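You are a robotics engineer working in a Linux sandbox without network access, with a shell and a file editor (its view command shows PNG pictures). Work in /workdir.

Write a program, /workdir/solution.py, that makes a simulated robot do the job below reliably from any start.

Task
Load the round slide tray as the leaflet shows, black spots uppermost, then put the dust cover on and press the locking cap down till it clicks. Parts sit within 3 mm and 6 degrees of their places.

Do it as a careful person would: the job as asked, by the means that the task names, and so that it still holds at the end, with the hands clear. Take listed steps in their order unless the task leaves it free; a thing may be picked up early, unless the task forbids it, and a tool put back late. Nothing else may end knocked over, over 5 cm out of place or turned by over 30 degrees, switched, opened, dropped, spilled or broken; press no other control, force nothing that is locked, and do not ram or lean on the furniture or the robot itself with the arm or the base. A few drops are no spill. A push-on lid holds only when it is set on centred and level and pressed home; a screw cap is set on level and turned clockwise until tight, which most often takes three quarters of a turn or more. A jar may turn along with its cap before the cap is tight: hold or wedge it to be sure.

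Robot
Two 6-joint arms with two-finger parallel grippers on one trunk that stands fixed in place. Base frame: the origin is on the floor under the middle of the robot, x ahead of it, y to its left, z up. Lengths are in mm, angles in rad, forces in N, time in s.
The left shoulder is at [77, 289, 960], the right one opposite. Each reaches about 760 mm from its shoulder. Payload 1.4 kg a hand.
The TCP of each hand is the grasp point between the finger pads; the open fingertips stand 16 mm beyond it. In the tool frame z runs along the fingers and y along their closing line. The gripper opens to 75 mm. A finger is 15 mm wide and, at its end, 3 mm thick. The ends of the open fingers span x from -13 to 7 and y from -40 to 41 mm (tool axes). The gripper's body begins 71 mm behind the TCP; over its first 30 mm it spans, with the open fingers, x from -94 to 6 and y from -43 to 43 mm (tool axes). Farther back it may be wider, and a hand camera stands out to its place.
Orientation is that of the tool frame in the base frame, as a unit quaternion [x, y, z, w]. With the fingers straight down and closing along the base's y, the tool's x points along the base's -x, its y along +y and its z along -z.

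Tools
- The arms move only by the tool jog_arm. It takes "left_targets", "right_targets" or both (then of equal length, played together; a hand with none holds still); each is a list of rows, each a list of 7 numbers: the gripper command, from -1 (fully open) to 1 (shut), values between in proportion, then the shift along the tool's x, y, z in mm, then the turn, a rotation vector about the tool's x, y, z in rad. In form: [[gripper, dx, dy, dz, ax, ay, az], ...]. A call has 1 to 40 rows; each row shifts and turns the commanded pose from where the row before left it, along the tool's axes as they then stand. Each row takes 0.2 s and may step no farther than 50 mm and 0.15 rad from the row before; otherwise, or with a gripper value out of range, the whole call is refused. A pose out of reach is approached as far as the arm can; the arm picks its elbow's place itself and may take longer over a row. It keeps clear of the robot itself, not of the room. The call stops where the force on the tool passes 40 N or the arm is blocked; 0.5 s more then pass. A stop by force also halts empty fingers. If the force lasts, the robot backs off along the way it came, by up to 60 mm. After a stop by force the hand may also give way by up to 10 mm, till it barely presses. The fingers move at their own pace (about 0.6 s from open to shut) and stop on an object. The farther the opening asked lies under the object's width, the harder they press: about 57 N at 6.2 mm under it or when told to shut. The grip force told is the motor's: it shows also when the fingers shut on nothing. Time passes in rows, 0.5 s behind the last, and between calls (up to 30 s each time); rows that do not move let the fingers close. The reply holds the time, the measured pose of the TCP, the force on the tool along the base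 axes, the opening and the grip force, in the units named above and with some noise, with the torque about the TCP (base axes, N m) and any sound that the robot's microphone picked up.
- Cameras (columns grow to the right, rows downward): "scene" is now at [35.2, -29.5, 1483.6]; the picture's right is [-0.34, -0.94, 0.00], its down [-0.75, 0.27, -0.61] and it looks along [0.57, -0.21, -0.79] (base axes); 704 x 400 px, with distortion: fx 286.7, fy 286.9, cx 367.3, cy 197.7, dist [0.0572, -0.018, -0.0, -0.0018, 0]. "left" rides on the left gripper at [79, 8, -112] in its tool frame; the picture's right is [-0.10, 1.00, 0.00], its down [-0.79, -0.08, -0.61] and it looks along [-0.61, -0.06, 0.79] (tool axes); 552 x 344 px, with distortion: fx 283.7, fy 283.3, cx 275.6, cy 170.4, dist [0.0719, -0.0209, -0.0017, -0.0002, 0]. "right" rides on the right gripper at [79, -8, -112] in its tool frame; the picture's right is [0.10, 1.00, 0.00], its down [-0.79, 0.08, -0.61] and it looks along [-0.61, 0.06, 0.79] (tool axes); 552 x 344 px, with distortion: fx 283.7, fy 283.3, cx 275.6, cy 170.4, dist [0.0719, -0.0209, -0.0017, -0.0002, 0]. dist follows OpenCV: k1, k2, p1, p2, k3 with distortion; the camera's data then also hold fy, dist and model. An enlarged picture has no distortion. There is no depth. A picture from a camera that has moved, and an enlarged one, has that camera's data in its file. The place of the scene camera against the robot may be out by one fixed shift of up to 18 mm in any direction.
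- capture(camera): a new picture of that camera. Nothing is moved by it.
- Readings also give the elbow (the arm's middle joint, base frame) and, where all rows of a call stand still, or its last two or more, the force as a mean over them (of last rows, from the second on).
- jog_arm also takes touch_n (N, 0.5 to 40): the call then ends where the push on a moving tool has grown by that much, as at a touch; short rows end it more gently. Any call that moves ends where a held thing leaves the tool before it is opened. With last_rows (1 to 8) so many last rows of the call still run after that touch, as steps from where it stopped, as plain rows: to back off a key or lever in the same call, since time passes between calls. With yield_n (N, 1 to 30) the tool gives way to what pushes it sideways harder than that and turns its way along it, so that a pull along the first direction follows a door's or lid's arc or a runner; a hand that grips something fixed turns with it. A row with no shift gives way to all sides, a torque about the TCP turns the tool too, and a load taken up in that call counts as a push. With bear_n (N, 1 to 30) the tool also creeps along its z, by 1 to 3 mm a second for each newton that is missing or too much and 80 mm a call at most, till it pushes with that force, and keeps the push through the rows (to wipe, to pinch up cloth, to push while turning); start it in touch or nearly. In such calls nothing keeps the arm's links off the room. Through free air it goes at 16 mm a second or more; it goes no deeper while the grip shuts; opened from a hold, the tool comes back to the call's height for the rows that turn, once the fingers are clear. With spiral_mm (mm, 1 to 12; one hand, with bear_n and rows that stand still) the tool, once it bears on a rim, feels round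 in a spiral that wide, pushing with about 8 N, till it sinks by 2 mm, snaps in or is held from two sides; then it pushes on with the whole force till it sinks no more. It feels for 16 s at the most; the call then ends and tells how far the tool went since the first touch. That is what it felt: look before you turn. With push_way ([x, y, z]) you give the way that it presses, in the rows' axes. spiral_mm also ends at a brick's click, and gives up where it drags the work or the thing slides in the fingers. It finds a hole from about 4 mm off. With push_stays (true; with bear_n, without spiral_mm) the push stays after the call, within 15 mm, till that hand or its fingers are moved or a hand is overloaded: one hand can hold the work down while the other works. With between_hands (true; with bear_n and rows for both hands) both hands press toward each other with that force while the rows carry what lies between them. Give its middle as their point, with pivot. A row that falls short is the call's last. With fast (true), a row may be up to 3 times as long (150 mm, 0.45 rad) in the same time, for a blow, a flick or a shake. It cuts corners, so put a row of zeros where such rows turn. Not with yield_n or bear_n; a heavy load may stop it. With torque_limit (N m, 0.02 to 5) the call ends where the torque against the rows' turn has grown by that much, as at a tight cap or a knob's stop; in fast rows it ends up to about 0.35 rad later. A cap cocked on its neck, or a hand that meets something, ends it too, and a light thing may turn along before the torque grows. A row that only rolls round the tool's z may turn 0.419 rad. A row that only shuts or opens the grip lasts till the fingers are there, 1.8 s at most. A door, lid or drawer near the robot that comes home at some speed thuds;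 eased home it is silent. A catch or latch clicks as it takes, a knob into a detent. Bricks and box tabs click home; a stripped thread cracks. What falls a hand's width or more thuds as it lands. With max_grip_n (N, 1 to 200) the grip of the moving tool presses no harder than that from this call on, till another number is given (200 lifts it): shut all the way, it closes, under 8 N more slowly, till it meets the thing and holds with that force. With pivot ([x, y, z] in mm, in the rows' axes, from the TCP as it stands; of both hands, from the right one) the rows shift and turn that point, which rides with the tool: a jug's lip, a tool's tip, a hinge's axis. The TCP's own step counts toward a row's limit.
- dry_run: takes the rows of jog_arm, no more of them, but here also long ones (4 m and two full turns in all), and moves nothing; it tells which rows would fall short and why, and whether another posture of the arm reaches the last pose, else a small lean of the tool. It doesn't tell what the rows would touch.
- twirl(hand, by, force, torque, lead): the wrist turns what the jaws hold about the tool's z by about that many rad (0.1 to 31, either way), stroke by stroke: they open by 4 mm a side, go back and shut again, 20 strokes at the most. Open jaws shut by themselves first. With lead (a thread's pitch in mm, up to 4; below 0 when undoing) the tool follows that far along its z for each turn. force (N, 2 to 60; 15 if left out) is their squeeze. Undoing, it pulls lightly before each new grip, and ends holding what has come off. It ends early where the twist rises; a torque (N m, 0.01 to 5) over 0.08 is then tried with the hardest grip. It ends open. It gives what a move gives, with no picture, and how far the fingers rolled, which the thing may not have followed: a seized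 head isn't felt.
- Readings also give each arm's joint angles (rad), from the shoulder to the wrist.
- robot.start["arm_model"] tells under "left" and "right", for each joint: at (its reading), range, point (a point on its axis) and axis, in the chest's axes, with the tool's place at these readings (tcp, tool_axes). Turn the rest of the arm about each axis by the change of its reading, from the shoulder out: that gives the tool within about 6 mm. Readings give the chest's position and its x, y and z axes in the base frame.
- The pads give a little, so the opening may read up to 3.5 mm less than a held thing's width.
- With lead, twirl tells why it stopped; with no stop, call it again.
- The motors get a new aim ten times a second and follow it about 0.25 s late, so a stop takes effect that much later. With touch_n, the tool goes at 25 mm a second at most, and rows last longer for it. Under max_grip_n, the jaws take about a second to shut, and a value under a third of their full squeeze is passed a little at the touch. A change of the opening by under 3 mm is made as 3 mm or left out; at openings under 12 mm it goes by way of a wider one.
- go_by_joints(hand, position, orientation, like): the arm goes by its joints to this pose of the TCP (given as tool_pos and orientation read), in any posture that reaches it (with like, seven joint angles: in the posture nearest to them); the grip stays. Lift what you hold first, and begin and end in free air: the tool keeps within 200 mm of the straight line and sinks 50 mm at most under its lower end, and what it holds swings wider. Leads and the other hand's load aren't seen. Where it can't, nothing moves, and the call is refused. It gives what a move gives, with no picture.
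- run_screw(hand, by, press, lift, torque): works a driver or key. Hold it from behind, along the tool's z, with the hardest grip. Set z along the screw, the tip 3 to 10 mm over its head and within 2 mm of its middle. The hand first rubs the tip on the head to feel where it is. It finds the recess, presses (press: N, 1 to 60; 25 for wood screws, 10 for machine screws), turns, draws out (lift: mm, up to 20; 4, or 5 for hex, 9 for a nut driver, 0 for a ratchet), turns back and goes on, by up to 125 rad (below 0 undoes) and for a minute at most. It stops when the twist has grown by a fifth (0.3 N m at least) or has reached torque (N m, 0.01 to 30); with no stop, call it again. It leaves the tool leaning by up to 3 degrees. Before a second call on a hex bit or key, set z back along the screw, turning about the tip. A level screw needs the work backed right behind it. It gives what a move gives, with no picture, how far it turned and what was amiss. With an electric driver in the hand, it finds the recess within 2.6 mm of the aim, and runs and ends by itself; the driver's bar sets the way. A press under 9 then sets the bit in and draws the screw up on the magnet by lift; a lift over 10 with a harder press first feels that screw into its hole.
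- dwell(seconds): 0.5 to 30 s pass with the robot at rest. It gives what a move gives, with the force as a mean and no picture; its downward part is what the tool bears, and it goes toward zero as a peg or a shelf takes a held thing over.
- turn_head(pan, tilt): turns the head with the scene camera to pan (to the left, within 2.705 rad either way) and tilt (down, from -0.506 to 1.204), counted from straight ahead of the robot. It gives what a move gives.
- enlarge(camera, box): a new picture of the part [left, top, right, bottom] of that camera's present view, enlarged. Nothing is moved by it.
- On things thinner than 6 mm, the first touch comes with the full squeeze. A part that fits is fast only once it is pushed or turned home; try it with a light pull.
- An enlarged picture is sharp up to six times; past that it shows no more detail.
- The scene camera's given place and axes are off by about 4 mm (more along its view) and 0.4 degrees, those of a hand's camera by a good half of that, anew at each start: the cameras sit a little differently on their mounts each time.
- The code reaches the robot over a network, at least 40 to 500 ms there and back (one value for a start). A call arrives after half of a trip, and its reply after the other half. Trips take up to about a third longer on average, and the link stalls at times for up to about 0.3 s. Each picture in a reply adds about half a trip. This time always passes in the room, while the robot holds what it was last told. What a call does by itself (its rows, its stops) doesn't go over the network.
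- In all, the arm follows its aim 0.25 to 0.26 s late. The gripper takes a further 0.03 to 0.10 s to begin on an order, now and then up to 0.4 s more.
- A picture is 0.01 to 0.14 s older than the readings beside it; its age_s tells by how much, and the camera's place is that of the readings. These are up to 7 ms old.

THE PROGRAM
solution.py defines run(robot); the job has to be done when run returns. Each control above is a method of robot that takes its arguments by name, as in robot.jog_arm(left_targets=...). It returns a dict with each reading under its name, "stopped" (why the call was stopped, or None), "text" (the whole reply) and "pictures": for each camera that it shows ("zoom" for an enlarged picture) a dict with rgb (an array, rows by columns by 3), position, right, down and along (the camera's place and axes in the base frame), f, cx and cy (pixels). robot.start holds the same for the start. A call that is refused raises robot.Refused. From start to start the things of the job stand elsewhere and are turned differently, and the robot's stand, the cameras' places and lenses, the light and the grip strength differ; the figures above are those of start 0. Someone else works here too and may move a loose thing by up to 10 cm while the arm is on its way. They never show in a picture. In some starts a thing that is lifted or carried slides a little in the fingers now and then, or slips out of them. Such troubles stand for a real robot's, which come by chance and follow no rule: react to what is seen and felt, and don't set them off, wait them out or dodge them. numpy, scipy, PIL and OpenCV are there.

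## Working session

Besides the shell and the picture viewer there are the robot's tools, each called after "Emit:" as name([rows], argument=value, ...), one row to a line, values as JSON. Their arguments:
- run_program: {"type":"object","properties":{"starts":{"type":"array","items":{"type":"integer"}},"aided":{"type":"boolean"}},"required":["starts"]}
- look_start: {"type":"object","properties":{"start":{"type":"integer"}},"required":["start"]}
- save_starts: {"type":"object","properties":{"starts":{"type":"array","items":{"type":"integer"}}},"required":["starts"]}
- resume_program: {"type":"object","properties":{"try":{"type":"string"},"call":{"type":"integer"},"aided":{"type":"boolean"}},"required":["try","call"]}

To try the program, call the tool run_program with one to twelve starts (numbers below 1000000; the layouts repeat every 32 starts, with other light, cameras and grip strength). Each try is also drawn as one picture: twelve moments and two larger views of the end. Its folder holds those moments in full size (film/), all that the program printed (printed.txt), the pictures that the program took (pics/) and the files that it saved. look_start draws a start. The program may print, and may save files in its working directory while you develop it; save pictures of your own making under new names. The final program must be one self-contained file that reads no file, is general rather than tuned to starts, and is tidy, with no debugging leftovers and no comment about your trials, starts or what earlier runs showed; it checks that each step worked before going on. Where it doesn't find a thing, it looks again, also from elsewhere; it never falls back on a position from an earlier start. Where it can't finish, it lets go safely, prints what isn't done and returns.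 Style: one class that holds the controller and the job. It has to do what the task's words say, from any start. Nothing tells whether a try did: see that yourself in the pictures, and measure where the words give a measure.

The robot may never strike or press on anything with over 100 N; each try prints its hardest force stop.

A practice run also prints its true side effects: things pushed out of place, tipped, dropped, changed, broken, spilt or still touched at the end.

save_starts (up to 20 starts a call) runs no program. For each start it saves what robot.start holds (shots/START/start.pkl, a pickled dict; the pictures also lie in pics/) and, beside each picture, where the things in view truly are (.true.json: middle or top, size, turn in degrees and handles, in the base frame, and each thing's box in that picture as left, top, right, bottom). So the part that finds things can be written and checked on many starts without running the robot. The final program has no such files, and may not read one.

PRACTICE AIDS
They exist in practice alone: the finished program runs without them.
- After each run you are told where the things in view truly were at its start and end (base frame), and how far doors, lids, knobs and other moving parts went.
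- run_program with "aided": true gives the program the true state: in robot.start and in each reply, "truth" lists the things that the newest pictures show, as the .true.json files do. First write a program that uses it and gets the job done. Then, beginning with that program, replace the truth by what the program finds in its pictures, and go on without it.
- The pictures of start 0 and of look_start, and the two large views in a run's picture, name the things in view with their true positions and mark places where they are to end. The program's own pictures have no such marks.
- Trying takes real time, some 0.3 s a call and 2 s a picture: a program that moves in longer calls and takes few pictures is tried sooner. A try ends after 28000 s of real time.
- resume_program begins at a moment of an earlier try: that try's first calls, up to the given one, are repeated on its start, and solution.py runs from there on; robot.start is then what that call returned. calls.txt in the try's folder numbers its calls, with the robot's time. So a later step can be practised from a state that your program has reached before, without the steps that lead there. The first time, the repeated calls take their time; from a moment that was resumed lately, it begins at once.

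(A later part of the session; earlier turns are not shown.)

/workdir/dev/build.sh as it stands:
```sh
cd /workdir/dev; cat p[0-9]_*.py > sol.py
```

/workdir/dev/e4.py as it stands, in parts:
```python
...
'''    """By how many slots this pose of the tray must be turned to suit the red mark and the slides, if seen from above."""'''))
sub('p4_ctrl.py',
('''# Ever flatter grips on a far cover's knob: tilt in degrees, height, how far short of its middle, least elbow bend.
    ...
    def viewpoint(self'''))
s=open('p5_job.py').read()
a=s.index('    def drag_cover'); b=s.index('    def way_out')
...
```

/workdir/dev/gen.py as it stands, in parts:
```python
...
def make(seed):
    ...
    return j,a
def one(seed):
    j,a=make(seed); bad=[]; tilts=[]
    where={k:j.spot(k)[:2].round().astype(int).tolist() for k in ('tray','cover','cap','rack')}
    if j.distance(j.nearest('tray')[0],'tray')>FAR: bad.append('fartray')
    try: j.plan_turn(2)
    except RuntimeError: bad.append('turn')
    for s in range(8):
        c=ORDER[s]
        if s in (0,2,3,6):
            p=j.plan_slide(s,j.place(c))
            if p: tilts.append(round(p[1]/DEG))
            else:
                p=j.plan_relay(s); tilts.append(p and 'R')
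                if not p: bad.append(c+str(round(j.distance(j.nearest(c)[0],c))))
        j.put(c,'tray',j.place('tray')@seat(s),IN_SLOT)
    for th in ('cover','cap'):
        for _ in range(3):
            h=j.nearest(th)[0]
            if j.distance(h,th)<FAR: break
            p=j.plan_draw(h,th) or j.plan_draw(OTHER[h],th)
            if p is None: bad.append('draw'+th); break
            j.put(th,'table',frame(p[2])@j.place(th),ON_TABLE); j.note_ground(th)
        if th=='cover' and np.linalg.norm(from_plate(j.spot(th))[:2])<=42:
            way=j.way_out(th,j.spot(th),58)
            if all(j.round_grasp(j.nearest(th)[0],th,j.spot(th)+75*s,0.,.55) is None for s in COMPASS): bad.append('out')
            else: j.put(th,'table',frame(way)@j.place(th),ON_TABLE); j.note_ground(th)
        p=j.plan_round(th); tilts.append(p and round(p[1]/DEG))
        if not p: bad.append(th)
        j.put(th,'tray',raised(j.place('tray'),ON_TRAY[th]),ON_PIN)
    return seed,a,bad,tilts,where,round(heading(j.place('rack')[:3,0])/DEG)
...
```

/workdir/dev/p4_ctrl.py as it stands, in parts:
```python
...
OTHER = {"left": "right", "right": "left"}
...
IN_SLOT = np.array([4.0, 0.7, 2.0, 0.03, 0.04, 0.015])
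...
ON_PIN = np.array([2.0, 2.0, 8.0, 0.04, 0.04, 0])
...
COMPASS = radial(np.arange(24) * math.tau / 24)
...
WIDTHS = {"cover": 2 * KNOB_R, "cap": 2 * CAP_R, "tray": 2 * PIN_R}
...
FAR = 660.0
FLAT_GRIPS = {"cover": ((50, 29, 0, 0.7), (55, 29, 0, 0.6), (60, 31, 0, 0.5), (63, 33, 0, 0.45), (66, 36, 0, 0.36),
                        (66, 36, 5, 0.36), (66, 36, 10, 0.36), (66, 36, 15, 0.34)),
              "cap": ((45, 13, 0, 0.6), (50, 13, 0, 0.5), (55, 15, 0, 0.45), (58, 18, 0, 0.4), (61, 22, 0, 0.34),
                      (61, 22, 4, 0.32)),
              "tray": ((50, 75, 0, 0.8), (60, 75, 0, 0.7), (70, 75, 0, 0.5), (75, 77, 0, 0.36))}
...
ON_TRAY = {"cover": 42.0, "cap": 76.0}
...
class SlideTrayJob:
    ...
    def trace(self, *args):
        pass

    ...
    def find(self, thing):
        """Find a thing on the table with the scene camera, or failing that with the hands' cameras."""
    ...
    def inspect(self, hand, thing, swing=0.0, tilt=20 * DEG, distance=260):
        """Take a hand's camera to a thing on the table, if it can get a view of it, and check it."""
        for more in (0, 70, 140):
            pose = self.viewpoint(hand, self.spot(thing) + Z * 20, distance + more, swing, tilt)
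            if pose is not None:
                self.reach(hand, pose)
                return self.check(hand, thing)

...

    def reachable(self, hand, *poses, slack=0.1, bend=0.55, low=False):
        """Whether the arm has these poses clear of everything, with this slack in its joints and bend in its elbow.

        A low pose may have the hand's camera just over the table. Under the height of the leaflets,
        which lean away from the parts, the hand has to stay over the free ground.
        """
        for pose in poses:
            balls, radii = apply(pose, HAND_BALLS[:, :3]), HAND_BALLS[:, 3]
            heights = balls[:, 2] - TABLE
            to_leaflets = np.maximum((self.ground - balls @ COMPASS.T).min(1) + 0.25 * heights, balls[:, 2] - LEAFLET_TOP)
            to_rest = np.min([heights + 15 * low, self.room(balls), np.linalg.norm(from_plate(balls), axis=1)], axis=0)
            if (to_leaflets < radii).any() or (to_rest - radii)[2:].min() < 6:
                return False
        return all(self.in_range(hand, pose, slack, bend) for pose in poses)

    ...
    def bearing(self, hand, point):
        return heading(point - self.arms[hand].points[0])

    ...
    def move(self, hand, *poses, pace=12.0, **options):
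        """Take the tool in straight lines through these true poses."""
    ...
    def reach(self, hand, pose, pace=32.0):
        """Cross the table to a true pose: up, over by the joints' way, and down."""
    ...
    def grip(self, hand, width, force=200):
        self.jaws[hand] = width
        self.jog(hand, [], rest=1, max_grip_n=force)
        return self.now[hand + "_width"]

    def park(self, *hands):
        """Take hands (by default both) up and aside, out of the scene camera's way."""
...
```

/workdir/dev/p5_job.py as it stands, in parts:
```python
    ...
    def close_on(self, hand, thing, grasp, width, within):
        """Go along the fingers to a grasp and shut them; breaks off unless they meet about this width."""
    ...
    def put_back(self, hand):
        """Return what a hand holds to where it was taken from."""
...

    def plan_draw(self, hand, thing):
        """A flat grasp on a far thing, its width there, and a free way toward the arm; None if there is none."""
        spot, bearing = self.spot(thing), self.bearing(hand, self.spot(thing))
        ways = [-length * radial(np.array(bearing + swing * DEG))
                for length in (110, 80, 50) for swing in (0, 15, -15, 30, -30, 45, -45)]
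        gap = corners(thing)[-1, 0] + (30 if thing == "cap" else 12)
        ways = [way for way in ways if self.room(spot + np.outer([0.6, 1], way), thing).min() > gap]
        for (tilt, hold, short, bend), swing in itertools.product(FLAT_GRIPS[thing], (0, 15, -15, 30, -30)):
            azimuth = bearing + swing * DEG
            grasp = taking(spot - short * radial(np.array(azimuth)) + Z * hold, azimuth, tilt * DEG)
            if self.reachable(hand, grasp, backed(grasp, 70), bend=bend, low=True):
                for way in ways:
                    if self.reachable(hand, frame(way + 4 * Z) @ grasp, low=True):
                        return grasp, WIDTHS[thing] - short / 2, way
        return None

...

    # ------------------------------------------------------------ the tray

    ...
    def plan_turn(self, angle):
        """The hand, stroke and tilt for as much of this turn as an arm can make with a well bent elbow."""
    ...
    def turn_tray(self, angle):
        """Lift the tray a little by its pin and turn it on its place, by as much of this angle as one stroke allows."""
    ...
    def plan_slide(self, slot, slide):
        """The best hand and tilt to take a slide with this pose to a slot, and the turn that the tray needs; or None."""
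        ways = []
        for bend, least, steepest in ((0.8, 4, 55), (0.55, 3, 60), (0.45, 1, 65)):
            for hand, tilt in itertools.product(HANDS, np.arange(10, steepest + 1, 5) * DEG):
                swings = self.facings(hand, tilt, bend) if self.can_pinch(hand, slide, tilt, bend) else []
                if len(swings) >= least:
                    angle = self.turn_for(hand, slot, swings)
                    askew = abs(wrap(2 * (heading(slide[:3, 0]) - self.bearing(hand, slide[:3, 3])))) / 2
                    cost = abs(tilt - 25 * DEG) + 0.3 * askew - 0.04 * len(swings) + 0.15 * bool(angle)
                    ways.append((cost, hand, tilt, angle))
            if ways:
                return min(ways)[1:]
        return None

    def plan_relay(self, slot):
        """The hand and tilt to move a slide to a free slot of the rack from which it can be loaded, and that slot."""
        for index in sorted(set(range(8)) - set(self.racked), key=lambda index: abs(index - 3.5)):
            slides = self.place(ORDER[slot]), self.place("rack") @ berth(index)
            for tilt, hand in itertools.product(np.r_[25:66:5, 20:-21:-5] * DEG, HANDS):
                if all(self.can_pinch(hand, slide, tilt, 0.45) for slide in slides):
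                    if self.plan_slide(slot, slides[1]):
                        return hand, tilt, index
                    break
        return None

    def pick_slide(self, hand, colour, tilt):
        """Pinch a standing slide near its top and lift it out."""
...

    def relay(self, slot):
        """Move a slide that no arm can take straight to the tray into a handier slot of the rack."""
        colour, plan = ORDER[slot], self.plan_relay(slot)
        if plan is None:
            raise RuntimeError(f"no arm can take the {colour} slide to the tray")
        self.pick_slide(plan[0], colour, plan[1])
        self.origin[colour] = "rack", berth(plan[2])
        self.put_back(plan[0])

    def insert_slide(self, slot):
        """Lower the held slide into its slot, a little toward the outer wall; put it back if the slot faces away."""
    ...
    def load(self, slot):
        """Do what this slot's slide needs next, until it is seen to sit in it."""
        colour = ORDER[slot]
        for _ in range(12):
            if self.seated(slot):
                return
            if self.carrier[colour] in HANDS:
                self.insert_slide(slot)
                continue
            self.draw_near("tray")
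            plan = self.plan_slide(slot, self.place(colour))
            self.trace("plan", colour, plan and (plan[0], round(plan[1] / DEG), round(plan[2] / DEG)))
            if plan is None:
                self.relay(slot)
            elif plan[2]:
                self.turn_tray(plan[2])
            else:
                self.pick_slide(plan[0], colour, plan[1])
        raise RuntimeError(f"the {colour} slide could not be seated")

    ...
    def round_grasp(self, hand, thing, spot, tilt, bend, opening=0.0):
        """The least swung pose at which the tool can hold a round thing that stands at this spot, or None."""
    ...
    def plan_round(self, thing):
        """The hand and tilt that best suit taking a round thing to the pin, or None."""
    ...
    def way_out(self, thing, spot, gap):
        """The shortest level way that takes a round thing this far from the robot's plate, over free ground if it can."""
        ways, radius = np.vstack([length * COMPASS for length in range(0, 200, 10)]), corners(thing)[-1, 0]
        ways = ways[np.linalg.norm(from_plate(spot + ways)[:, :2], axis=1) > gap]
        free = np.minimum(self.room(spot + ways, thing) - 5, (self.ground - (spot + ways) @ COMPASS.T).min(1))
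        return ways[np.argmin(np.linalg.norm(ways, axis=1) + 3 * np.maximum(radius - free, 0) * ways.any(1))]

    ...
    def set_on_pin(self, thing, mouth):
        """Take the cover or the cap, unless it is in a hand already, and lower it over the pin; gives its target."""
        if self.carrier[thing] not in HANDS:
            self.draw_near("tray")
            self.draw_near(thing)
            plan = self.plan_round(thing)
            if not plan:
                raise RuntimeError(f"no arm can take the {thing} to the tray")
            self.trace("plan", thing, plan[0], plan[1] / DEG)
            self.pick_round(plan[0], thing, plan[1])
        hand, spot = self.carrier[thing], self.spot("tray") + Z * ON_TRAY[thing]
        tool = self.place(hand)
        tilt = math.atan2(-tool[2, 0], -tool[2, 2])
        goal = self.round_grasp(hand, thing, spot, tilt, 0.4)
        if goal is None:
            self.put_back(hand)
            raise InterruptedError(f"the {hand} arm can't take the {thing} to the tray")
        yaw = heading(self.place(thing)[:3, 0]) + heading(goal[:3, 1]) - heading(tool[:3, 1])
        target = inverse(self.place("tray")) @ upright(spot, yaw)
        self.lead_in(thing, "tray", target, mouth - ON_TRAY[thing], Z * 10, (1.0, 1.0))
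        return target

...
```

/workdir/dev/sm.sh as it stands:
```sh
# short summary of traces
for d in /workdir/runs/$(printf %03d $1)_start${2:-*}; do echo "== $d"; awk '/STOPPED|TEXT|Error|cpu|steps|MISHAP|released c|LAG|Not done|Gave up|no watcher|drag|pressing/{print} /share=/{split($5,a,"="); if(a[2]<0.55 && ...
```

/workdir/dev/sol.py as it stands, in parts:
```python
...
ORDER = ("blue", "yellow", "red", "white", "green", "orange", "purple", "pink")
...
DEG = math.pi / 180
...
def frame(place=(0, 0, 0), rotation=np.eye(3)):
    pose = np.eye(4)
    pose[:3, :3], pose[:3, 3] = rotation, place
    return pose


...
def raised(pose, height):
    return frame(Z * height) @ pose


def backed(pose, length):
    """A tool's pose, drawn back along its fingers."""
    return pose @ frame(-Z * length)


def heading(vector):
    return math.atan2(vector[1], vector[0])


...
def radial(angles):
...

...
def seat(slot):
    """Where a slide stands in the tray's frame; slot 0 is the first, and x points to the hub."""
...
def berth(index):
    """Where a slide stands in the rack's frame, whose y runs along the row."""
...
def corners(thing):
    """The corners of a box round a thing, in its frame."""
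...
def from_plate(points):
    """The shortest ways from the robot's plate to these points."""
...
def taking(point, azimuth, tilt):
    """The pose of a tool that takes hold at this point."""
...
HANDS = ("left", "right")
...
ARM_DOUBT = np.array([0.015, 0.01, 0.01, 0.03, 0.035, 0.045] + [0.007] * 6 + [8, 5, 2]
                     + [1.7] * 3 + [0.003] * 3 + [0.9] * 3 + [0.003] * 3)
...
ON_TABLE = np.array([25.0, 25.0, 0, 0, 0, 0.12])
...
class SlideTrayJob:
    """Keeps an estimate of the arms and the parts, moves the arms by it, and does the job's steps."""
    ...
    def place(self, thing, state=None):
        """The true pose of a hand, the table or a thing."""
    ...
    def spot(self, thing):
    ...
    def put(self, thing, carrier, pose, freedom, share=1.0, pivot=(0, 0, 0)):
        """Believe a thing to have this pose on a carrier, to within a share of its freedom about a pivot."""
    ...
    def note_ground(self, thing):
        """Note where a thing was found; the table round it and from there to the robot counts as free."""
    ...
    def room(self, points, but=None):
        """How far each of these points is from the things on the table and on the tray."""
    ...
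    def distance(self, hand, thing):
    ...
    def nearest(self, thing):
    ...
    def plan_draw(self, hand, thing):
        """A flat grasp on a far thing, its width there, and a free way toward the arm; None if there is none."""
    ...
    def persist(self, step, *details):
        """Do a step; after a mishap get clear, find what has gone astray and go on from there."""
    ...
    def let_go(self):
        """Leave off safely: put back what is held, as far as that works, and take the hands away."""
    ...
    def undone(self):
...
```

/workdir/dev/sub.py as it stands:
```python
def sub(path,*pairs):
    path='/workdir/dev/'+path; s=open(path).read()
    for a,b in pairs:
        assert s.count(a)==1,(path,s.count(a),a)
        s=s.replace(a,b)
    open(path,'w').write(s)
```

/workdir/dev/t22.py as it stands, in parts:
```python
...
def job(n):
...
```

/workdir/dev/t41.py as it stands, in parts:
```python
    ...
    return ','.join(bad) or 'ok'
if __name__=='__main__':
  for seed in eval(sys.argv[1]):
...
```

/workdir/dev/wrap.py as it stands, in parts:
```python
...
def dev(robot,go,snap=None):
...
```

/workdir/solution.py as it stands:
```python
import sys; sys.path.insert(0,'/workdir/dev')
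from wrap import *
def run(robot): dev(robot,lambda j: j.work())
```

View /workdir/pics/a.png

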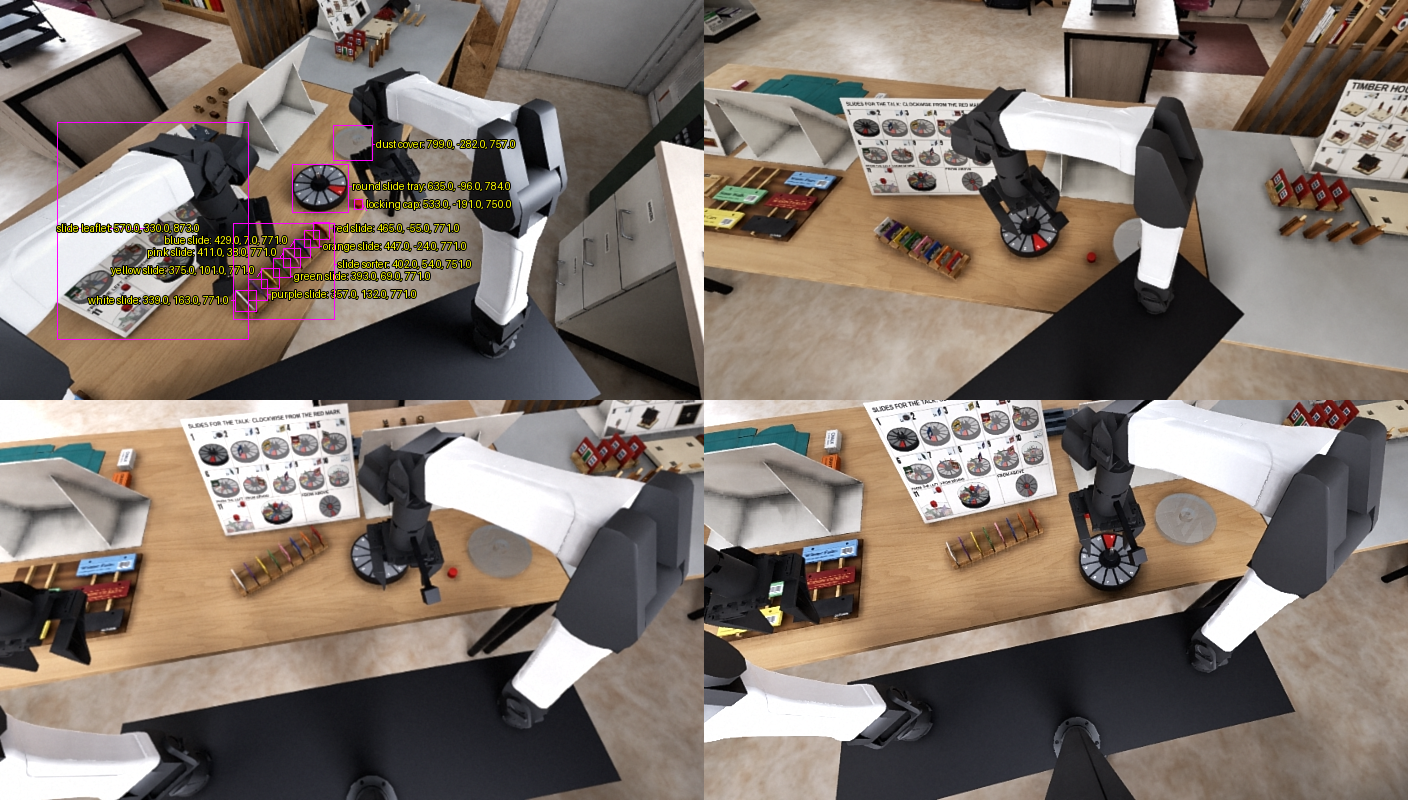

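```bash
cd /workdir/dev && cat > t42.py <<'E'
from t41 import *
def supposing(j,thing,way,plan):
    r=j.rest[thing]; j.rest[thing]=frame(way)@r; out=plan(); j.rest[thing]=r; return out
def f(seed):
    j,a=make(seed); out=[]
    for s in range(8): j.put(ORDER[s],'tray',j.place('tray')@seat(s),IN_SLOT)
    for th in ('cover','cap'):
        if j.distance(j.nearest(th)[0],th)<FAR: continue
        plan=lambda: j.plan_draw('left',th) or j.plan_draw('right',th)
        p=plan()
        if p: out.append(f'{th} direct {np.linalg.norm(p[2]):.0f}'); j.put(th,'table',frame(p[2])@j.place(th),ON_TABLE); continue
        found=None
        for L in (35,65,100,135):
            for other in ('tray','cap','cover'):
                if other==th: continue
                for k,side in enumerate(COMPASS[::2]):
                    if j.room(j.spot(other)[None]+L*side,other).min()>corners(other)[-1,0]+12 and supposing(j,other,L*side,plan): found=(other,L,k*30); break
                if found: break
            if found: break
        out.append(f'{th} d{j.distance(j.nearest(th)[0],th):.0f} {found}')
    return seed,out
if __name__=='__main__':
    with Pool(2) as p:
        for o in p.map(f,[6,7,20,21,22,50,51,62,64,77,90,105,107],1): print(*o)
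E
time timeout 550 python3 t42.py
```

```text
6 ["cover d731 ('tray', 35, 60)"]
7 ['cover direct 110', 'cap d735 None']
20 ['cover direct 110', "cap d675 ('tray', 35, 120)"]
21 ["cover d681 ('cap', 35, 90)"]
22 ['cover direct 110', "cap d689 ('tray', 65, 90)"]
50 ['cover direct 110', 'cap d739 None']
51 ['cover direct 110', 'cap d725 None']
62 ['cover direct 110', "cap d725 ('tray', 100, 210)"]
64 ['cover direct 110', "cap d729 ('tray', 135, 180)"]
77 ['cover direct 110', 'cap direct 110']
90 ['cover direct 110', 'cap d735 None']
105 ['cover direct 110', 'cap d731 None']
107 ['cover direct 110', "cap d682 ('tray', 65, 120)"]
real	0m39.521s
user	1m12.535s
sys	0m0.097s
```

```bash
cd /workdir/dev && cat > gen2.py <<'E'
import gen
from gen import *
from t22 import job
def make2(seed):
    g=np.random.default_rng(seed); U=g.uniform
    n=[0,1,6,15,12,8,2,5,9,11,13,7][seed%12]; j=job(n)
    for h in HANDS: j.state[j.part[h]]=g.normal(size=27)*ARM_DOUBT*.8*(np.arange(27)<15)
    th=('tray','cover','cap')[seed//12%3]
    while True:
        way=U(50,100)*radial(np.array(U(0,7)))
        p=j.spot(th)+way
        if j.room(p[None],th).min()>corners(th)[-1,0]+8 and min(np.linalg.norm(p-[77,s*289,960]) for s in (1,-1))<765: break
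    j.put(th,'table',frame(way)@j.place(th),ON_TABLE); j.note_ground(th)
    return j,(n,th)
gen.make=make2
if __name__=='__main__':
    with Pool(2) as p: out=p.map(one,eval(sys.argv[1]),2)
    print(len(out),'failed',sum(bool(o[2]) for o in out))
    for o in out:
        if o[2]: print(*o)
E
time timeout 570 python3 gen2.py "range(180)"
```

```text
180 failed 13
0 (0, 'tray') ['fartray'] [40, 40, 'R', 35, 50, 50] {'tray': [668, -38], 'cover': [799, -282], 'cap': [533, -191], 'rack': [402, 54]} 30
2 (6, 'tray') ['fartray'] [45, 45, 40, 45, 55, 50] {'tray': [680, -41], 'cover': [795, -302], 'cap': [538, -207], 'rack': [418, 132]} 40
5 (8, 'tray') ['cap'] [35, 35, 45, 50, 20, None] {'tray': [548, -143], 'cover': [483, -491], 'cap': [630, -49], 'rack': [492, 134]} 26
27 (15, 'cap') ['cap'] [35, 35, 60, 55, 0, None] {'tray': [430, -194], 'cover': [184, -435], 'cap': [198, -284], 'rack': [566, 86]} -63
29 (8, 'cap') ['cap'] [35, 30, 35, 35, 15, None] {'tray': [481, -162], 'cover': [483, -491], 'cap': [716, -7], 'rack': [492, 134]} 26
65 (8, 'cap') ['drawcap', 'cap'] [35, 30, 35, 35, 15, None] {'tray': [481, -162], 'cover': [483, -491], 'cap': [701, -33], 'rack': [492, 134]} 26
72 (0, 'tray') ['fartray', 'cap'] [45, 45, 'R', 40, 55, None] {'tray': [697, -29], 'cover': [799, -282], 'cap': [533, -191], 'rack': [402, 54]} 30
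87 (15, 'cover') ['out', 'cover'] [35, 35, 60, 50, None, 15] {'tray': [430, -194], 'cover': [140, -363], 'cap': [249, -286], 'rack': [566, 86]} -63
108 (0, 'tray') ['fartray'] [45, 45, 35, 45, 55, 50] {'tray': [688, -59], 'cover': [799, -282], 'cap': [533, -191], 'rack': [402, 54]} 30
110 (6, 'tray') ['fartray'] [40, 40, 40, 40, 55, 50] {'tray': [664, -2], 'cover': [795, -302], 'cap': [538, -207], 'rack': [418, 132]} 40
123 (15, 'cover') ['out', 'cover'] [30, 30, 55, 50, None, 15] {'tray': [430, -194], 'cover': [106, -423], 'cap': [249, -286], 'rack': [566, 86]} -63
144 (0, 'tray') ['fartray', 'cap'] [50, 50, 'R', 40, 55, None] {'tray': [708, -61], 'cover': [799, -282], 'cap': [533, -191], 'rack': [402, 54]} 30
146 (6, 'tray') ['cap'] [25, 25, 40, 35, 45, None] {'tray': [614, -128], 'cover': [795, -302], 'cap': [538, -207], 'rack': [418, 132]} 40
real	5m3.237s
user	10m1.458s
sys	0m0.412s
```

```bash
cd /workdir/dev && python3 - <<'E'
from sub import sub
s=open('p5_job.py').read()
a=s.index('    def plan_draw('); b=s.index('    # ------------------------------------------------------------ the tray')
s=s[:a]+'''    # ------------------------------------------------------------ sliding things about

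    def handle(self, thing):
        """What a thing is held by: a covered tray by its cover."""
        return "cover" if self.carrier["cover"] == thing else thing

    def plan_draw(self, thing, ways):
        """A hand, its flat grasp on a thing, the width there, and the first of these ways that is free; or None."""
        handle, gap = self.handle(thing), corners(thing)[-1, 0] + (30 if thing == "cap" else 12)
        ways = [way for way in ways if self.room(self.spot(thing) + np.outer([0.6, 1], way), thing).min() > gap]
        grips = itertools.product(self.nearest(thing), FLAT_GRIPS[handle], (0, 15, -15, 30, -30)) if ways else ()
        for hand, (tilt, hold, short, bend), swing in grips:
            azimuth = self.bearing(hand, self.spot(thing)) + swing * DEG
            grasp = taking(self.spot(handle) - short * radial(np.array(azimuth)) + Z * hold, azimuth, tilt * DEG)
            if self.reachable(hand, grasp, backed(grasp, 70), bend=bend, low=True):
                for way in ways:
                    if self.reachable(hand, frame(way + 4 * Z) @ grasp, low=True, but=thing):
                        return hand, grasp, WIDTHS[handle] - short / 2, way
        return None

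    def draw(self, thing, ways, hand):
        """Slide a thing over the table along one of these ways, if after a close look this hand can."""
        handle = self.handle(thing)
        self.park(OTHER[hand])
        self.grip(hand, WIDTHS[handle] + 26)
        self.inspect(hand, thing, 0, 40 * DEG)
        plan = self.plan_draw(thing, ways)
        if plan and plan[0] == hand:
            grasp, width, way = plan[1:]
            self.trace("drag", hand, thing, math.acos(-grasp[2, 2]) / DEG, width, way)
            self.reach(hand, backed(grasp, 70))
            self.close_on(hand, handle, grasp, width, (6 if handle == "cover" else 2.5, 2, 2))
            self.astray.add(thing)
            self.move(hand, frame(way + 4 * Z) @ grasp, pace=6)
            self.move(hand, frame(way) @ grasp)
            self.grip(hand, WIDTHS[handle] + 26)
            self.move(hand, frame(way + 60 * Z) @ grasp)
            self.find(thing)

    def helpful_draws(self, plan):
        """Short ways, over what is surely table, by which to slide a thing so that a plan can be made."""
        things = [thing for thing in ("tray", "cap", "cover") if self.carrier[thing] == "table"]
        table = np.max([COMPASS @ self.spot(thing) + 0.8 * corners(thing)[-1, 0] for thing in things + ["rack"]], axis=0)
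        for length, thing, side in itertools.product((35, 65), things, COMPASS[::2]):
            draw = np.all(COMPASS @ (self.spot(thing) + length * side) < table) and self.plan_draw(thing, [length * side])
            rest, self.rest[thing] = self.rest[thing], frame(length * side) @ self.rest[thing]
            helps = draw and plan()
            self.rest[thing] = rest
            if helps:
                yield thing, [length * side], draw[0]

    def make_way(self, plan):
        """What a plan gives, if need be after the tray, the cap or the cover has been slid aside; or None."""
        for _ in range(3):
            found = plan()
            draw = None if found else next(self.helpful_draws(plan), None)
            if draw is None:
                return found
            self.draw(*draw)
        return plan()

    def draw_near(self, thing):
        """While a thing on the table lies at the end of the reach, slide it nearer."""
        for _ in range(3):
            hand = self.nearest(thing)[0]
            if self.carrier[thing] != "table" or self.distance(hand, thing) < FAR:
                return
            ways = [-length * radial(np.array(self.bearing(hand, self.spot(thing)) + swing * DEG))
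                    for length in (110, 80, 50) for swing in (0, 15, -15, 30, -30, 45, -45)]
            plan = self.make_way(lambda: self.plan_draw(thing, ways))
            if not plan:
                return
            self.draw(thing, ways, plan[0])

'''+s[b:]
open('p5_job.py','w').write(s)
sub('p4_ctrl.py',('slack=0.1, bend=0.55, low=False):','slack=0.1, bend=0.55, low=False, but=None):'),
('self.room(balls), np','self.room(balls, but), np'))
sub('p5_job.py',
('''                    ways.append((cost, hand, tilt, angle))''','''                    ways.append((cost, hand, tilt, angle, None))'''),
('''        """The best hand and tilt to take a slide with this pose to a slot, and the turn that the tray needs; or None."""''',
'''        """How best to load a slide that has this pose: the hand, its tilt, the turn the tray needs first, no relay."""'''),
('''        """The hand and tilt to move a slide to a free slot of the rack from which it can be loaded, and that slot."""''',
'''        """How to move a slide to a free slot of the rack from which it can be loaded: hand, tilt, no turn, that slot."""'''),
('return hand, tilt, index','return hand, tilt, 0.0, index'),
('''    def relay(self, slot):
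        """Move a slide that no arm can take straight to the tray into a handier slot of the rack."""
        colour, plan = ORDER[slot], self.plan_relay(slot)
        if plan is None:
            raise RuntimeError(f"no arm can take the {colour} slide to the tray")
        self.pick_slide(plan[0], colour, plan[1])
        self.origin[colour] = "rack", berth(plan[2])
        self.put_back(plan[0])

''',''),
('''            plan = self.plan_slide(slot, self.place(colour))
            self.trace("plan", colour, plan and (plan[0], round(plan[1] / DEG), round(plan[2] / DEG)))
            if plan is None:
                self.relay(slot)
            elif plan[2]:
                self.turn_tray(plan[2])
            else:
                self.pick_slide(plan[0], colour, plan[1])
''','''            plan = self.make_way(lambda: self.plan_slide(slot, self.place(colour)) or self.plan_relay(slot))
            if not plan:
                raise RuntimeError(f"no arm can take the {colour} slide to the tray")
            hand, tilt, angle, relay = plan
            self.trace("plan", colour, hand, tilt / DEG, angle / DEG, relay)
            if angle:
                self.turn_tray(angle)
                continue
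            self.pick_slide(hand, colour, tilt)
            if relay is not None:
                self.origin[colour] = "rack", berth(relay)
                self.put_back(hand)
'''),
('plan = self.plan_round(thing)\n','plan = self.make_way(lambda: self.plan_round(thing))\n'),
)
s=open('gen.py').read()
a=s.index('def one('); b=s.index("if __name__")
s=s[:a]+'''def fake(j,log):
    def draw(thing,ways,hand):
        p=j.plan_draw(thing,ways); log.append(f'{thing}{np.linalg.norm(p[3]):.0f}')
        j.put(thing,'table',frame(p[3])@j.place(thing),ON_TABLE); j.note_ground(thing)
    j.draw=draw
def one(seed):
    j,a=make(seed); bad=[]; tilts=[]; fake(j,tilts); t0=time.time()
    where={k:j.spot(k)[:2].round().astype(int).tolist() for k in ('tray','cover','cap','rack')}
    j.draw_near('tray')
    try: j.plan_turn(2)
    except RuntimeError: bad.append('turn')
    for s in range(8):
        c=ORDER[s]
        if s in (0,2,3,6) and not bad:
            p=j.make_way(lambda: j.plan_slide(s,j.place(c)) or j.plan_relay(s))
            if p: tilts.append(round(p[1]/DEG) if p[3] is None else 'R')
            else: bad.append(c+str(round(j.distance(j.nearest(c)[0],c))))
        j.put(c,'tray',j.place('tray')@seat(s),IN_SLOT)
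    for th in ('cover','cap'):
        if th=='cover' and np.linalg.norm(from_plate(j.spot(th))[:2])<=42:
            way=j.way_out(th,j.spot(th),58)
            if all(j.round_grasp(j.nearest(th)[0],th,j.spot(th)+75*s,0.,.55) is None for s in COMPASS): tilts.append('out')
            else: j.put(th,'table',frame(way)@j.place(th),ON_TABLE); j.note_ground(th)
        j.draw_near(th)
        p=j.make_way(lambda: j.plan_round(th)); tilts.append(p and round(p[1]/DEG))
        if not p: bad.append(th)
        j.put(th,'tray',raised(j.place('tray'),ON_TRAY[th]),ON_PIN)
    out=seed,a,bad,tilts,where,round(heading(j.place('rack')[:3,0])/DEG),round(time.time()-t0)
    if '-v' in sys.argv: print(*out,flush=True)
    return out
'''+s[b:]
open('gen.py','w').write(s)
E
sh build.sh; time timeout 570 python3 gen2.py "[0,5,27,29,65,72,87,123,144,146]" -v | head -11
```

```text
0 (0, 'tray') [] ['tray80', 25, 25, 25, 25, 'cover110', 40, 35] {'tray': [668, -38], 'cover': [799, -282], 'cap': [533, -191], 'rack': [402, 54]} 30 5
5 (8, 'tray') [] [35, 35, 45, 50, 20, 'tray35', 45] {'tray': [548, -143], 'cover': [483, -491], 'cap': [630, -49], 'rack': [492, 134]} 26 18
65 (8, 'cap') [] [35, 30, 35, 35, 15, 'tray35', 'cap110', 35] {'tray': [481, -162], 'cover': [483, -491], 'cap': [701, -33], 'rack': [492, 134]} 26 4
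72 (0, 'tray') [] ['tray110', 25, 25, 25, 25, 'cover110', 40, 35] {'tray': [697, -29], 'cover': [799, -282], 'cap': [533, -191], 'rack': [402, 54]} 30 5
27 (15, 'cap') ['cap'] [35, 35, 60, 55, 0, None] {'tray': [430, -194], 'cover': [184, -435], 'cap': [198, -284], 'rack': [566, 86]} -63 49
87 (15, 'cover') ['cover'] [35, 35, 60, 50, 'out', None, 15] {'tray': [430, -194], 'cover': [140, -363], 'cap': [249, -286], 'rack': [566, 86]} -63 43
29 (8, 'cap') [] [35, 30, 35, 35, 15, 'cap80', 'tray35', 50] {'tray': [481, -162], 'cover': [483, -491], 'cap': [716, -7], 'rack': [492, 134]} 26 39
144 (0, 'tray') [] ['tray110', 25, 25, 25, 25, 'cover110', 40, 35] {'tray': [708, -61], 'cover': [799, -282], 'cap': [533, -191], 'rack': [402, 54]} 30 4
146 (6, 'tray') [] [25, 25, 40, 35, 'cover110', 45, 'tray35', 45] {'tray': [614, -128], 'cover': [795, -302], 'cap': [538, -207], 'rack': [418, 132]} 40 9
123 (15, 'cover') ['cover'] [30, 30, 55, 50, 'out', None, 15] {'tray': [430, -194], 'cover': [106, -423], 'cap': [249, -286], 'rack': [566, 86]} -63 39
10 failed 3
real	1m54.815s
user	3m34.428s
sys	0m0.111s
```

```bash
cd /workdir/dev && cat > x1.py <<'E'
import sys; sys.path.insert(0,'/workdir/dev')
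from wrap import *
def shift(j,thing,L):
    for side in COMPASS[[6,18,4,8,16,20,0,2,22]]:
        p=j.plan_draw(thing,[L*side])
        if p:
            b=j.spot(thing); j.draw(thing,[L*side],p[0]); print('SHIFTED',thing,L*side,j.spot(thing)-b); return
    print('NO SHIFT',thing)
def go(j):
    j.persist(j.survey)
    for s in range(8):
        if s==3:
            j.persist(shift,j,'tray',65)
            orig=j.plan_slide
            def ps(slot,slide): return None if slot==3 and 7 in j.racked and np.linalg.norm(slide[:3,3]-j.spot('white'))<5 else orig(slot,slide)
            j.__class__.plan_slide=lambda self,slot,slide,o=SlideTrayJob.plan_slide: None if slot==3 and 7 in self.racked and np.linalg.norm(slide[:3,3]-self.spot('white'))<5 else o(self,slot,slide)
        j.persist(j.load,s)
    j.persist(j.fit_cover)
    j.persist(shift,j,'tray',35)
    j.persist(shift,j,'cap',35)
    j.persist(j.lock_cap); j.let_go(); print(j.undone())
def run(robot): dev(robot,go)
E
cp x1.py ../solution.py
```

```text
(no output)
```

Emit:
run_program(starts=[76,33,34])

```text
start 76: the program ran to its end; ended at 750 s after 479 calls; force stops 0; side effects: none; picture: runs/038_start76/film.png
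truly, at the start (base frame, mm): round slide tray middle [525.0, -131.0, 784.0], turned -33.0 degrees; blue slide middle [587.0, 110.0, 771.0], turned -62.0 degrees; yellow slide middle [536.0, 205.0, 771.0], turned -62.0 degrees; red slide middle [621.0, 47.0, 771.0], turned -62.0 degrees; white slide middle [501.0, 269.0, 771.0], turned -62.0 degrees; green slide middle [553.0, 173.0, 771.0], turned -62.0 degrees; orange slide middle [604.0, 78.0, 771.0], turned -62.0 degrees; purple slide middle [518.0, 237.0, 771.0], turned -62.0 degrees; pink slide middle [570.0, 142.0, 771.0], turned -62.0 degrees; dust cover middle [492.0, -486.0, 757.0], turned 0.0 degrees; locking cap middle [439.0, -326.0, 750.0], turned 106.0 degrees; black divider middle [445.0, 630.0, 756.0], turned -90.0 degrees; front cover middle [535.0, 630.0, 756.0], turned -90.0 degrees; ribbed board middle [535.0, 715.0, 747.0], turned -90.0 degrees; yellow ticket pad middle [448.0, 800.0, 758.0], turned -90.0 degrees
truly, at the end (base frame, mm): round slide tray middle [439.0, -46.0, 784.0], turned 79.0 degrees; blue slide middle [494.0, -56.0, 771.0], turned 79.0 degrees; yellow slide middle [482.0, -83.0, 771.0], turned 49.0 degrees; red slide middle [457.0, -99.0, 771.0], turned 19.0 degrees; white slide middle [428.0, -102.0, 771.0], turned -11.0 degrees; green slide middle [402.0, -89.0, 771.0], turned -41.0 degrees; orange slide middle [385.0, -64.0, 771.0], turned -70.0 degrees; purple slide middle [383.0, -36.0, 771.0], turned -100.0 degrees; pink slide middle [395.0, -9.0, 771.0], turned -130.0 degrees; dust cover middle [439.0, -46.0, 799.0], turned 54.0 degrees; locking cap middle [439.0, -46.0, 827.0], turned 138.0 degrees; black divider middle [445.0, 630.0, 756.0], turned -90.0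 degrees

start 33: the program ran to its end; ended at 771 s after 486 calls; force stops 0; side effects: none; picture: runs/038_start33/film.png
truly, at the start (base frame, mm): round slide tray middle [574.0, -101.0, 784.0], turned 41.0 degrees; blue slide middle [369.0, 0.0, 771.0], turned -66.0 degrees; yellow slide middle [325.0, 98.0, 771.0], turned -66.0 degrees; red slide middle [398.0, -66.0, 771.0], turned -66.0 degrees; white slide middle [296.0, 164.0, 771.0], turned -66.0 degrees; green slide middle [340.0, 66.0, 771.0], turned -66.0 degrees; orange slide middle [384.0, -33.0, 771.0], turned -66.0 degrees; purple slide middle [310.0, 131.0, 771.0], turned -66.0 degrees; pink slide middle [354.0, 33.0, 771.0], turned -66.0 degrees; dust cover middle [757.0, -277.0, 757.0], turned -42.0 degrees; locking cap middle [484.0, -193.0, 750.0], turned 30.0 degrees; slide sorter middle [347.0, 49.0, 751.0], turned -66.0 degrees; slide leaflet middle [534.0, 285.0, 873.0], turned -49.0 degrees
truly, at the end (base frame, mm): round slide tray middle [575.0, -61.0, 784.0], turned 134.0 degrees; blue slide middle [615.0, -21.0, 771.0], turned 134.0 degrees; yellow slide middle [629.0, -47.0, 771.0], turned 104.0 degrees; red slide middle [629.0, -76.0, 771.0], turned 74.0 degrees; white slide middle [614.0, -101.0, 771.0], turned 44.0 degrees; green slide middle [588.0, -115.0, 771.0], turned 14.0 degrees; orange slide middle [559.0, -115.0, 771.0], turned -16.0 degrees; purple slide middle [534.0, -100.0, 771.0], turned -46.0 degrees; pink slide middle [520.0, -75.0, 771.0], turned -76.0 degrees; dust cover middle [574.0, -60.0, 799.0], turned -8.0 degrees; locking cap middle [575.0, -61.0, 827.0], turned 36.0 degrees; blue ticket pad middle [136.0, 532.0, 758.0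], turned -45.0 degrees; box leaflet middle [149.0, 750.0, 873.0], turned 135.0 degrees; ribbed board middle [14.0, 530.0, 747.0], turned -45.0 degrees; slide leaflet middle [534.0, 285.0, 873.0], turned -49.0 degrees

start 34: the program ran to its end; ended at 669 s after 426 calls; force stops 0; side effects: none; picture: runs/038_start34/film.png
truly, at the start (base frame, mm): round slide tray middle [512.0, -29.0, 784.0], turned -136.0 degrees; blue slide middle [524.0, 234.0, 771.0], turned -110.0 degrees; yellow slide middle [560.0, 335.0, 771.0], turned -110.0 degrees; red slide middle [499.0, 166.0, 771.0], turned -110.0 degrees; white slide middle [585.0, 403.0, 771.0], turned -110.0 degrees; green slide middle [548.0, 302.0, 771.0], turned -110.0 degrees; orange slide middle [511.0, 200.0, 771.0], turned -110.0 degrees; purple slide middle [573.0, 369.0, 771.0], turned -110.0 degrees; pink slide middle [536.0, 268.0, 771.0], turned -110.0 degrees; dust cover middle [553.0, -307.0, 757.0], turned -74.0 degrees; locking cap middle [397.0, -245.0, 750.0], turned 12.0 degrees; black divider middle [445.0, 730.0, 756.0], turned -90.0 degrees; slide sorter middle [542.0, 285.0, 751.0], turned -110.0 degrees; front cover middle [535.0, 730.0, 756.0], turned -90.0 degrees
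truly, at the end (base frame, mm): round slide tray middle [520.0, -2.0, 784.0], turned 55.0 degrees; blue slide middle [567.0, -35.0, 771.0], turned 55.0 degrees; yellow slide middle [544.0, -53.0, 771.0], turned 25.0 degrees; red slide middle [515.0, -59.0, 771.0], turned -5.0 degrees; white slide middle [488.0, -48.0, 771.0], turned -35.0 degrees; green slide middle [469.0, -26.0, 771.0], turned -65.0 degrees; orange slide middle [464.0, 2.0, 771.0], turned -95.0 degrees; purple slide middle [474.0, 31.0, 771.0], turned -125.0 degrees; pink slide middle [496.0, 49.0, 771.0], turned -155.0 degrees; dust cover middle [520.0, -2.0, 799.0], turned -36.0 degrees; locking cap middle [520.0, -2.0, 827.0], turned 30.0 degrees
```

```bash
cd /workdir/dev && sh sm.sh 38; grep -h "SHIFT\|plan white\|plan red\|released white\|^\[.*\] .*down" /workdir/runs/038_start*/trace.txt | grep -v down | cut -c1-150
```

```text
== /workdir/runs/038_start33
[70] t=118.2 entered 13 [0. 0.] [ 1.3 -1.8 10.5]
[71] t=120.1 entered 28 [0. 0.] [ 1.4 -2.   9.3]
[141] t=227.5 drag right tray 50.0 12.0 [ 0. 65.  0.]
[175] t=282.8 entered 13 [0. 0.] [ 0.6 -2.1 12.8]
[179] t=288.7 entered 13 [-0.2  0.8] [-0.1  0.3 13.1]
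[381] t=595.0 drag right cover 55.0 40.0 [-110.    -3.4   -0. ]
#102 right cover n=25 share=0.44 [ 0.3 -0.2 -1.2] [-0.   0.2 -0. ]
#104 right cover n=27 share=0.47 [-0.6 -0.5 -0.2] [ 0.1  0.1 -0. ]
[422] t=660.5 released cover [ 0.1  0.  -0.3 -0.1  0.1  0. ]
[426] t=670.2 drag right tray 50.0 40.0 [ 0. 35.  0.]
[442] t=696.7 drag right cap 45.0 25.2 [ 0. 35.  0.]
[484] t=759.0 released cap [-0.4  0.1 -0.5  0.1  0.1 -0. ]
cpu 34.08620041 clock 770.5 calls 486 pics 122
== /workdir/runs/038_start34
[138] t=223.6 drag right tray 50.0 12.0 [ 0. 65.  0.]
[170] t=274.7 entered 13 [0. 0.] [ 4.4  1.  12.1]
#95 right cover n=23 share=0.43 [-0.8 -1.5  1.9] [-1.4  0.4  0. ]
#97 right cover n=23 share=0.43 [-0.9 -0.5 -0. ] [-0.   0.1  0. ]
[362] t=559.0 released cover [ 0.2  0.7  0.1 -0.   0.2  0. ]
[366] t=569.5 drag left tray 50.0 40.0 [ -0. -35.   0.]
[382] t=596.4 drag right cap 45.0 25.2 [ 0. 35.  0.]
[424] t=657.9 released cap [ 0.1 -0.  -0.6 -0.   0.2 -0. ]
cpu 30.129583589 clock 669.1 calls 426 pics 115
== /workdir/runs/038_start76
[22] t=49.5 MISHAP the tray was moved
[28] t=51.3 steps 8
[178] t=282.6 drag right tray 50.0 12.0 [ 0. 65.  0.]
[414] t=647.8 released cover [ 0.2  0.7 -0.1  0.   0.  -0. ]
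[418] t=657.4 drag right tray 50.0 40.0 [ 0. 35.  0.]
[434] t=682.1 drag right cap 45.0 25.2 [ 0. 35.  0.]
[477] t=739.2 released cap [-0.2 -0.1 -0.7  0.1 -0.1 -0. ]
cpu 29.515628743 clock 749.7 calls 479 pics 132
[107] t=172.0 plan red right 25.0 0.0 None
SHIFTED tray [ 0. 65.  0.] [ 6.5 35.5 -0.1]
[154] t=249.0 plan white left 15.0 0.0 2
[191] t=301.8 plan white right 25.0 91.99 None
[214] t=340.8 plan white right 25.0 0.0 None
[242] t=379.4 released white [-0.5 -0.2 -0.6  0.3 -0.3  0.2]
SHIFTED tray [ 0. 35.  0.] [0.9 0.5 0. ]
SHIFTED cap [ 0. 35.  0.] [-0.3 36.3 -0. ]
[88] t=138.3 plan red left 25.0 99.65 None
[107] t=171.6 plan red left 25.0 0.0 None
SHIFTED tray [ 0. 65.  0.] [ 7.8 42.2  0. ]
[151] t=244.5 plan white left 25.0 0.0 2
[178] t=284.9 plan white left 25.0 0.0 None
[205] t=321.8 released white [ 0.5  0.  -0.4 -0.1  0.3 -0. ]
SHIFTED tray [ -0. -35.   0.] [ 5.4 -7.2  0.1]
SHIFTED cap [ 0. 35.  0.] [ 0.7 33.6 -0. ]
[128] t=206.1 plan red right 50.0 104.71 None
[147] t=238.3 plan red right 50.0 0.0 None
SHIFTED tray [ 0. 65.  0.] [ 2.8 46.2  0. ]
[191] t=302.5 plan white left 30.0 0.0 2
[214] t=335.6 plan white left 35.0 -31.46 None
[231] t=364.5 plan white left 35.0 0.0 None
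[258] t=406.1 released white [-0.2 -0.3 -0.5  0.4  0.1 -0. ]
SHIFTED tray [ 0. 35.  0.] [ 7.4  9.7 -0. ]
SHIFTED cap [ 0. 35.  0.] [ 0.7 35.5 -0. ]
```

```bash
cd /workdir/runs/038_start33 && grep -A14 "t=670.2 drag" trace.txt | cut -c1-150; ls . | head -30; grep -n "^42[6-9]\|^43[0-9]" calls.txt | cut -c1-220
```

```text
[426] t=670.2 drag right tray 50.0 40.0 [ 0. 35.  0.]
    settle 22 [ 1.6  1.5 -2.5] [-0.   0.2  0.1]
    settle 8 [ 1.1  1.3 -0.8] [-0.  0.  0.]
    settle 0 [-0.4  0.1 -0.7] [0.1 0.1 0.1]
[431] t=677.6 gripped cover 40.6
[435] t=684.3 find tray
#110 scene tray n=166 share=0.81 [ 5.   5.2 -0.2] [-0.  -0.  -0.2]
SHIFTED tray [ 0. 35.  0.] [0.9 0.5 0. ]
#111 right cap n=51 share=1.00 [ 1.8 -0.3 -0.3] [-0.1  0.  -0. ]
[442] t=696.7 drag right cap 45.0 25.2 [ 0. 35.  0.]
    settle 22 [ 2.5  2.8 -3. ] [-0.4 -0.1  0. ]
    settle 8 [0.1 1.3 0.1] [-0.2  0.  -0.3]
    settle 0 [-0.2 -0.1 -0.4] [ 0.  -0.  -0.2]
[447] t=704.2 gripped cap 24.2
[451] t=711.2 find cap
calls.txt
film
film.png
log.pkl
pics
printed.txt
snap_107_slot2.pkl
snap_154_slot3.pkl
snap_242_slot4.pkl
snap_271_slot5.pkl
snap_298_slot6.pkl
snap_31_slot0.pkl
snap_349_slot7.pkl
snap_377_cover.pkl
snap_455_cap.pkl
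snap_81_slot1.pkl
solution.py
trace.txt
426:426 670.4 s capture
427:427 672.2 s jog_arm
428:428 673.8 s jog_arm
429:429 675.0 s jog_arm
430:430 676.1 s jog_arm
431:431 677.6 s jog_arm
432:432 679.8 s jog_arm
433:433 681.1 s jog_arm
434:434 682.1 s jog_arm
435:435 684.3 s jog_arm
436:436 689.8 s jog_arm
437:437 691.0 s turn_head
438:438 691.1 s capture
439:439 691.4 s enlarge
```

```bash
cd /workdir/dev && python3 - <<'E'
from sub import sub
sub('p5_job.py',
('''            self.move(hand, frame(way + 4 * Z) @ grasp, pace=6)
            self.move(hand, frame(way) @ grasp)
            self.grip(hand, WIDTHS[handle] + 26)
            self.move(hand, frame(way + 60 * Z) @ grasp)
''','''            pull = gone = 0 * way
            for _ in range(2):
                pull = pull + way - gone
                self.move(hand, frame(pull + 4 * Z) @ grasp, pace=6)
                gone = (self.spot(hand) - grasp[:3, 3]) * [1, 1, 0]
                self.trace("gone", gone, self.now[hand + "_wrist_force"])
            self.move(hand, frame(gone) @ grasp)
            self.grip(hand, WIDTHS[handle] + 26)
            self.move(hand, frame(gone + 60 * Z) @ grasp)
'''))
E
sh build.sh; cat > x2.py <<'E'
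import sys; sys.path.insert(0,'/workdir/dev')
from wrap import *
from x1 import shift
def go(j):
    j.persist(shift,j,'tray',35)
    j.persist(j.fit_cover)
    j.persist(shift,j,'tray',35)
    j.persist(j.lock_cap); j.let_go(); print(j.undone())
def run(robot): dev(robot,go,'/workdir/runs/038_start33/snap_377_cover.pkl')
E
cp x2.py ../solution.py
```

```text
(no output)
```

Emit:
resume_program(try="runs/038_start33", call=377)

```text
start 33: the program ran to its end; ended at 785 s after 114 calls; force stops 0; side effects: none; picture: runs/039_start33/film.png
truly, at the start (base frame, mm): round slide tray middle [574.0, -101.0, 784.0], turned 41.0 degrees; blue slide middle [369.0, 0.0, 771.0], turned -66.0 degrees; yellow slide middle [325.0, 98.0, 771.0], turned -66.0 degrees; red slide middle [398.0, -66.0, 771.0], turned -66.0 degrees; white slide middle [296.0, 164.0, 771.0], turned -66.0 degrees; green slide middle [340.0, 66.0, 771.0], turned -66.0 degrees; orange slide middle [384.0, -33.0, 771.0], turned -66.0 degrees; purple slide middle [310.0, 131.0, 771.0], turned -66.0 degrees; pink slide middle [354.0, 33.0, 771.0], turned -66.0 degrees; dust cover middle [757.0, -277.0, 757.0], turned -42.0 degrees; locking cap middle [484.0, -193.0, 750.0], turned 30.0 degrees; slide sorter middle [347.0, 49.0, 751.0], turned -66.0 degrees; slide leaflet middle [534.0, 285.0, 873.0], turned -49.0 degrees
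truly, at the end (base frame, mm): round slide tray middle [590.0, -12.0, 784.0], turned 138.0 degrees; blue slide middle [627.0, 30.0, 771.0], turned 138.0 degrees; yellow slide middle [643.0, 6.0, 771.0], turned 108.0 degrees; red slide middle [645.0, -24.0, 771.0], turned 78.0 degrees; white slide middle [632.0, -50.0, 771.0], turned 48.0 degrees; green slide middle [607.0, -66.0, 771.0], turned 18.0 degrees; orange slide middle [578.0, -67.0, 771.0], turned -12.0 degrees; purple slide middle [552.0, -54.0, 771.0], turned -42.0 degrees; pink slide middle [536.0, -30.0, 771.0], turned -72.0 degrees; dust cover middle [590.0, -12.0, 799.0], turned -15.0 degrees; locking cap middle [590.0, -12.0, 827.0], turned 44.0 degrees; blue ticket pad middle [136.0, 532.0, 758.0], turned -45.0 degrees; box leaflet middle [149.0, 750.0, 873.0], turned 135.0 degrees; ribbed board middle [14.0, 530.0, 747.0], turned -45.0 degrees; slide leaflet middle [536.0, 292.0, 873.0], turned -47.0 degrees
```

```bash
cd /workdir/runs/039_start33 && grep "drag\|gone\|SHIFT\|released\|MISH\|plan\|LAG" trace.txt | cut -c1-150
```

```text
[381] t=593.0 drag right tray 50.0 12.0 [ 0. 35.  0.]
[387] t=602.4 gone [ 3.8 11.8  0. ] [-1.3, -4.6, 1.3]
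[388] t=604.2 gone [ 3.2 36.6  0. ] [-2.6, -5.6, 1.2]
SHIFTED tray [ 0. 35.  0.] [ 6.6 30.5 -0. ]
[398] t=622.5 drag right cover 55.0 40.0 [-110.    -3.4   -0. ]
[404] t=635.4 gone [-106.3   -3.4    0. ] [1.5, -0.1, 0.2]
[405] t=636.6 gone [-110.6   -3.     0. ] [1.9, 0.2, -0.3]
[412] t=647.2 plan cover right 35.0
[439] t=689.5 released cover [-0.3  0.2 -0.2 -0.1  0.2 -0. ]
[443] t=699.6 drag right tray 50.0 40.0 [ 0. 35.  0.]
[449] t=709.6 gone [ 3.3 10.1  0. ] [-5.1, -6.1, 3.4]
[450] t=711.6 gone [ 7.2 25.9  0. ] [-3.8, -7.6, 3.1]
SHIFTED tray [ 0. 35.  0.] [ 7.9 19.9 -0. ]
[457] t=723.8 plan cap right 40.0
[487] t=769.8 released cap [-0.   0.1 -0.4  0.1  0.2  0. ]
```

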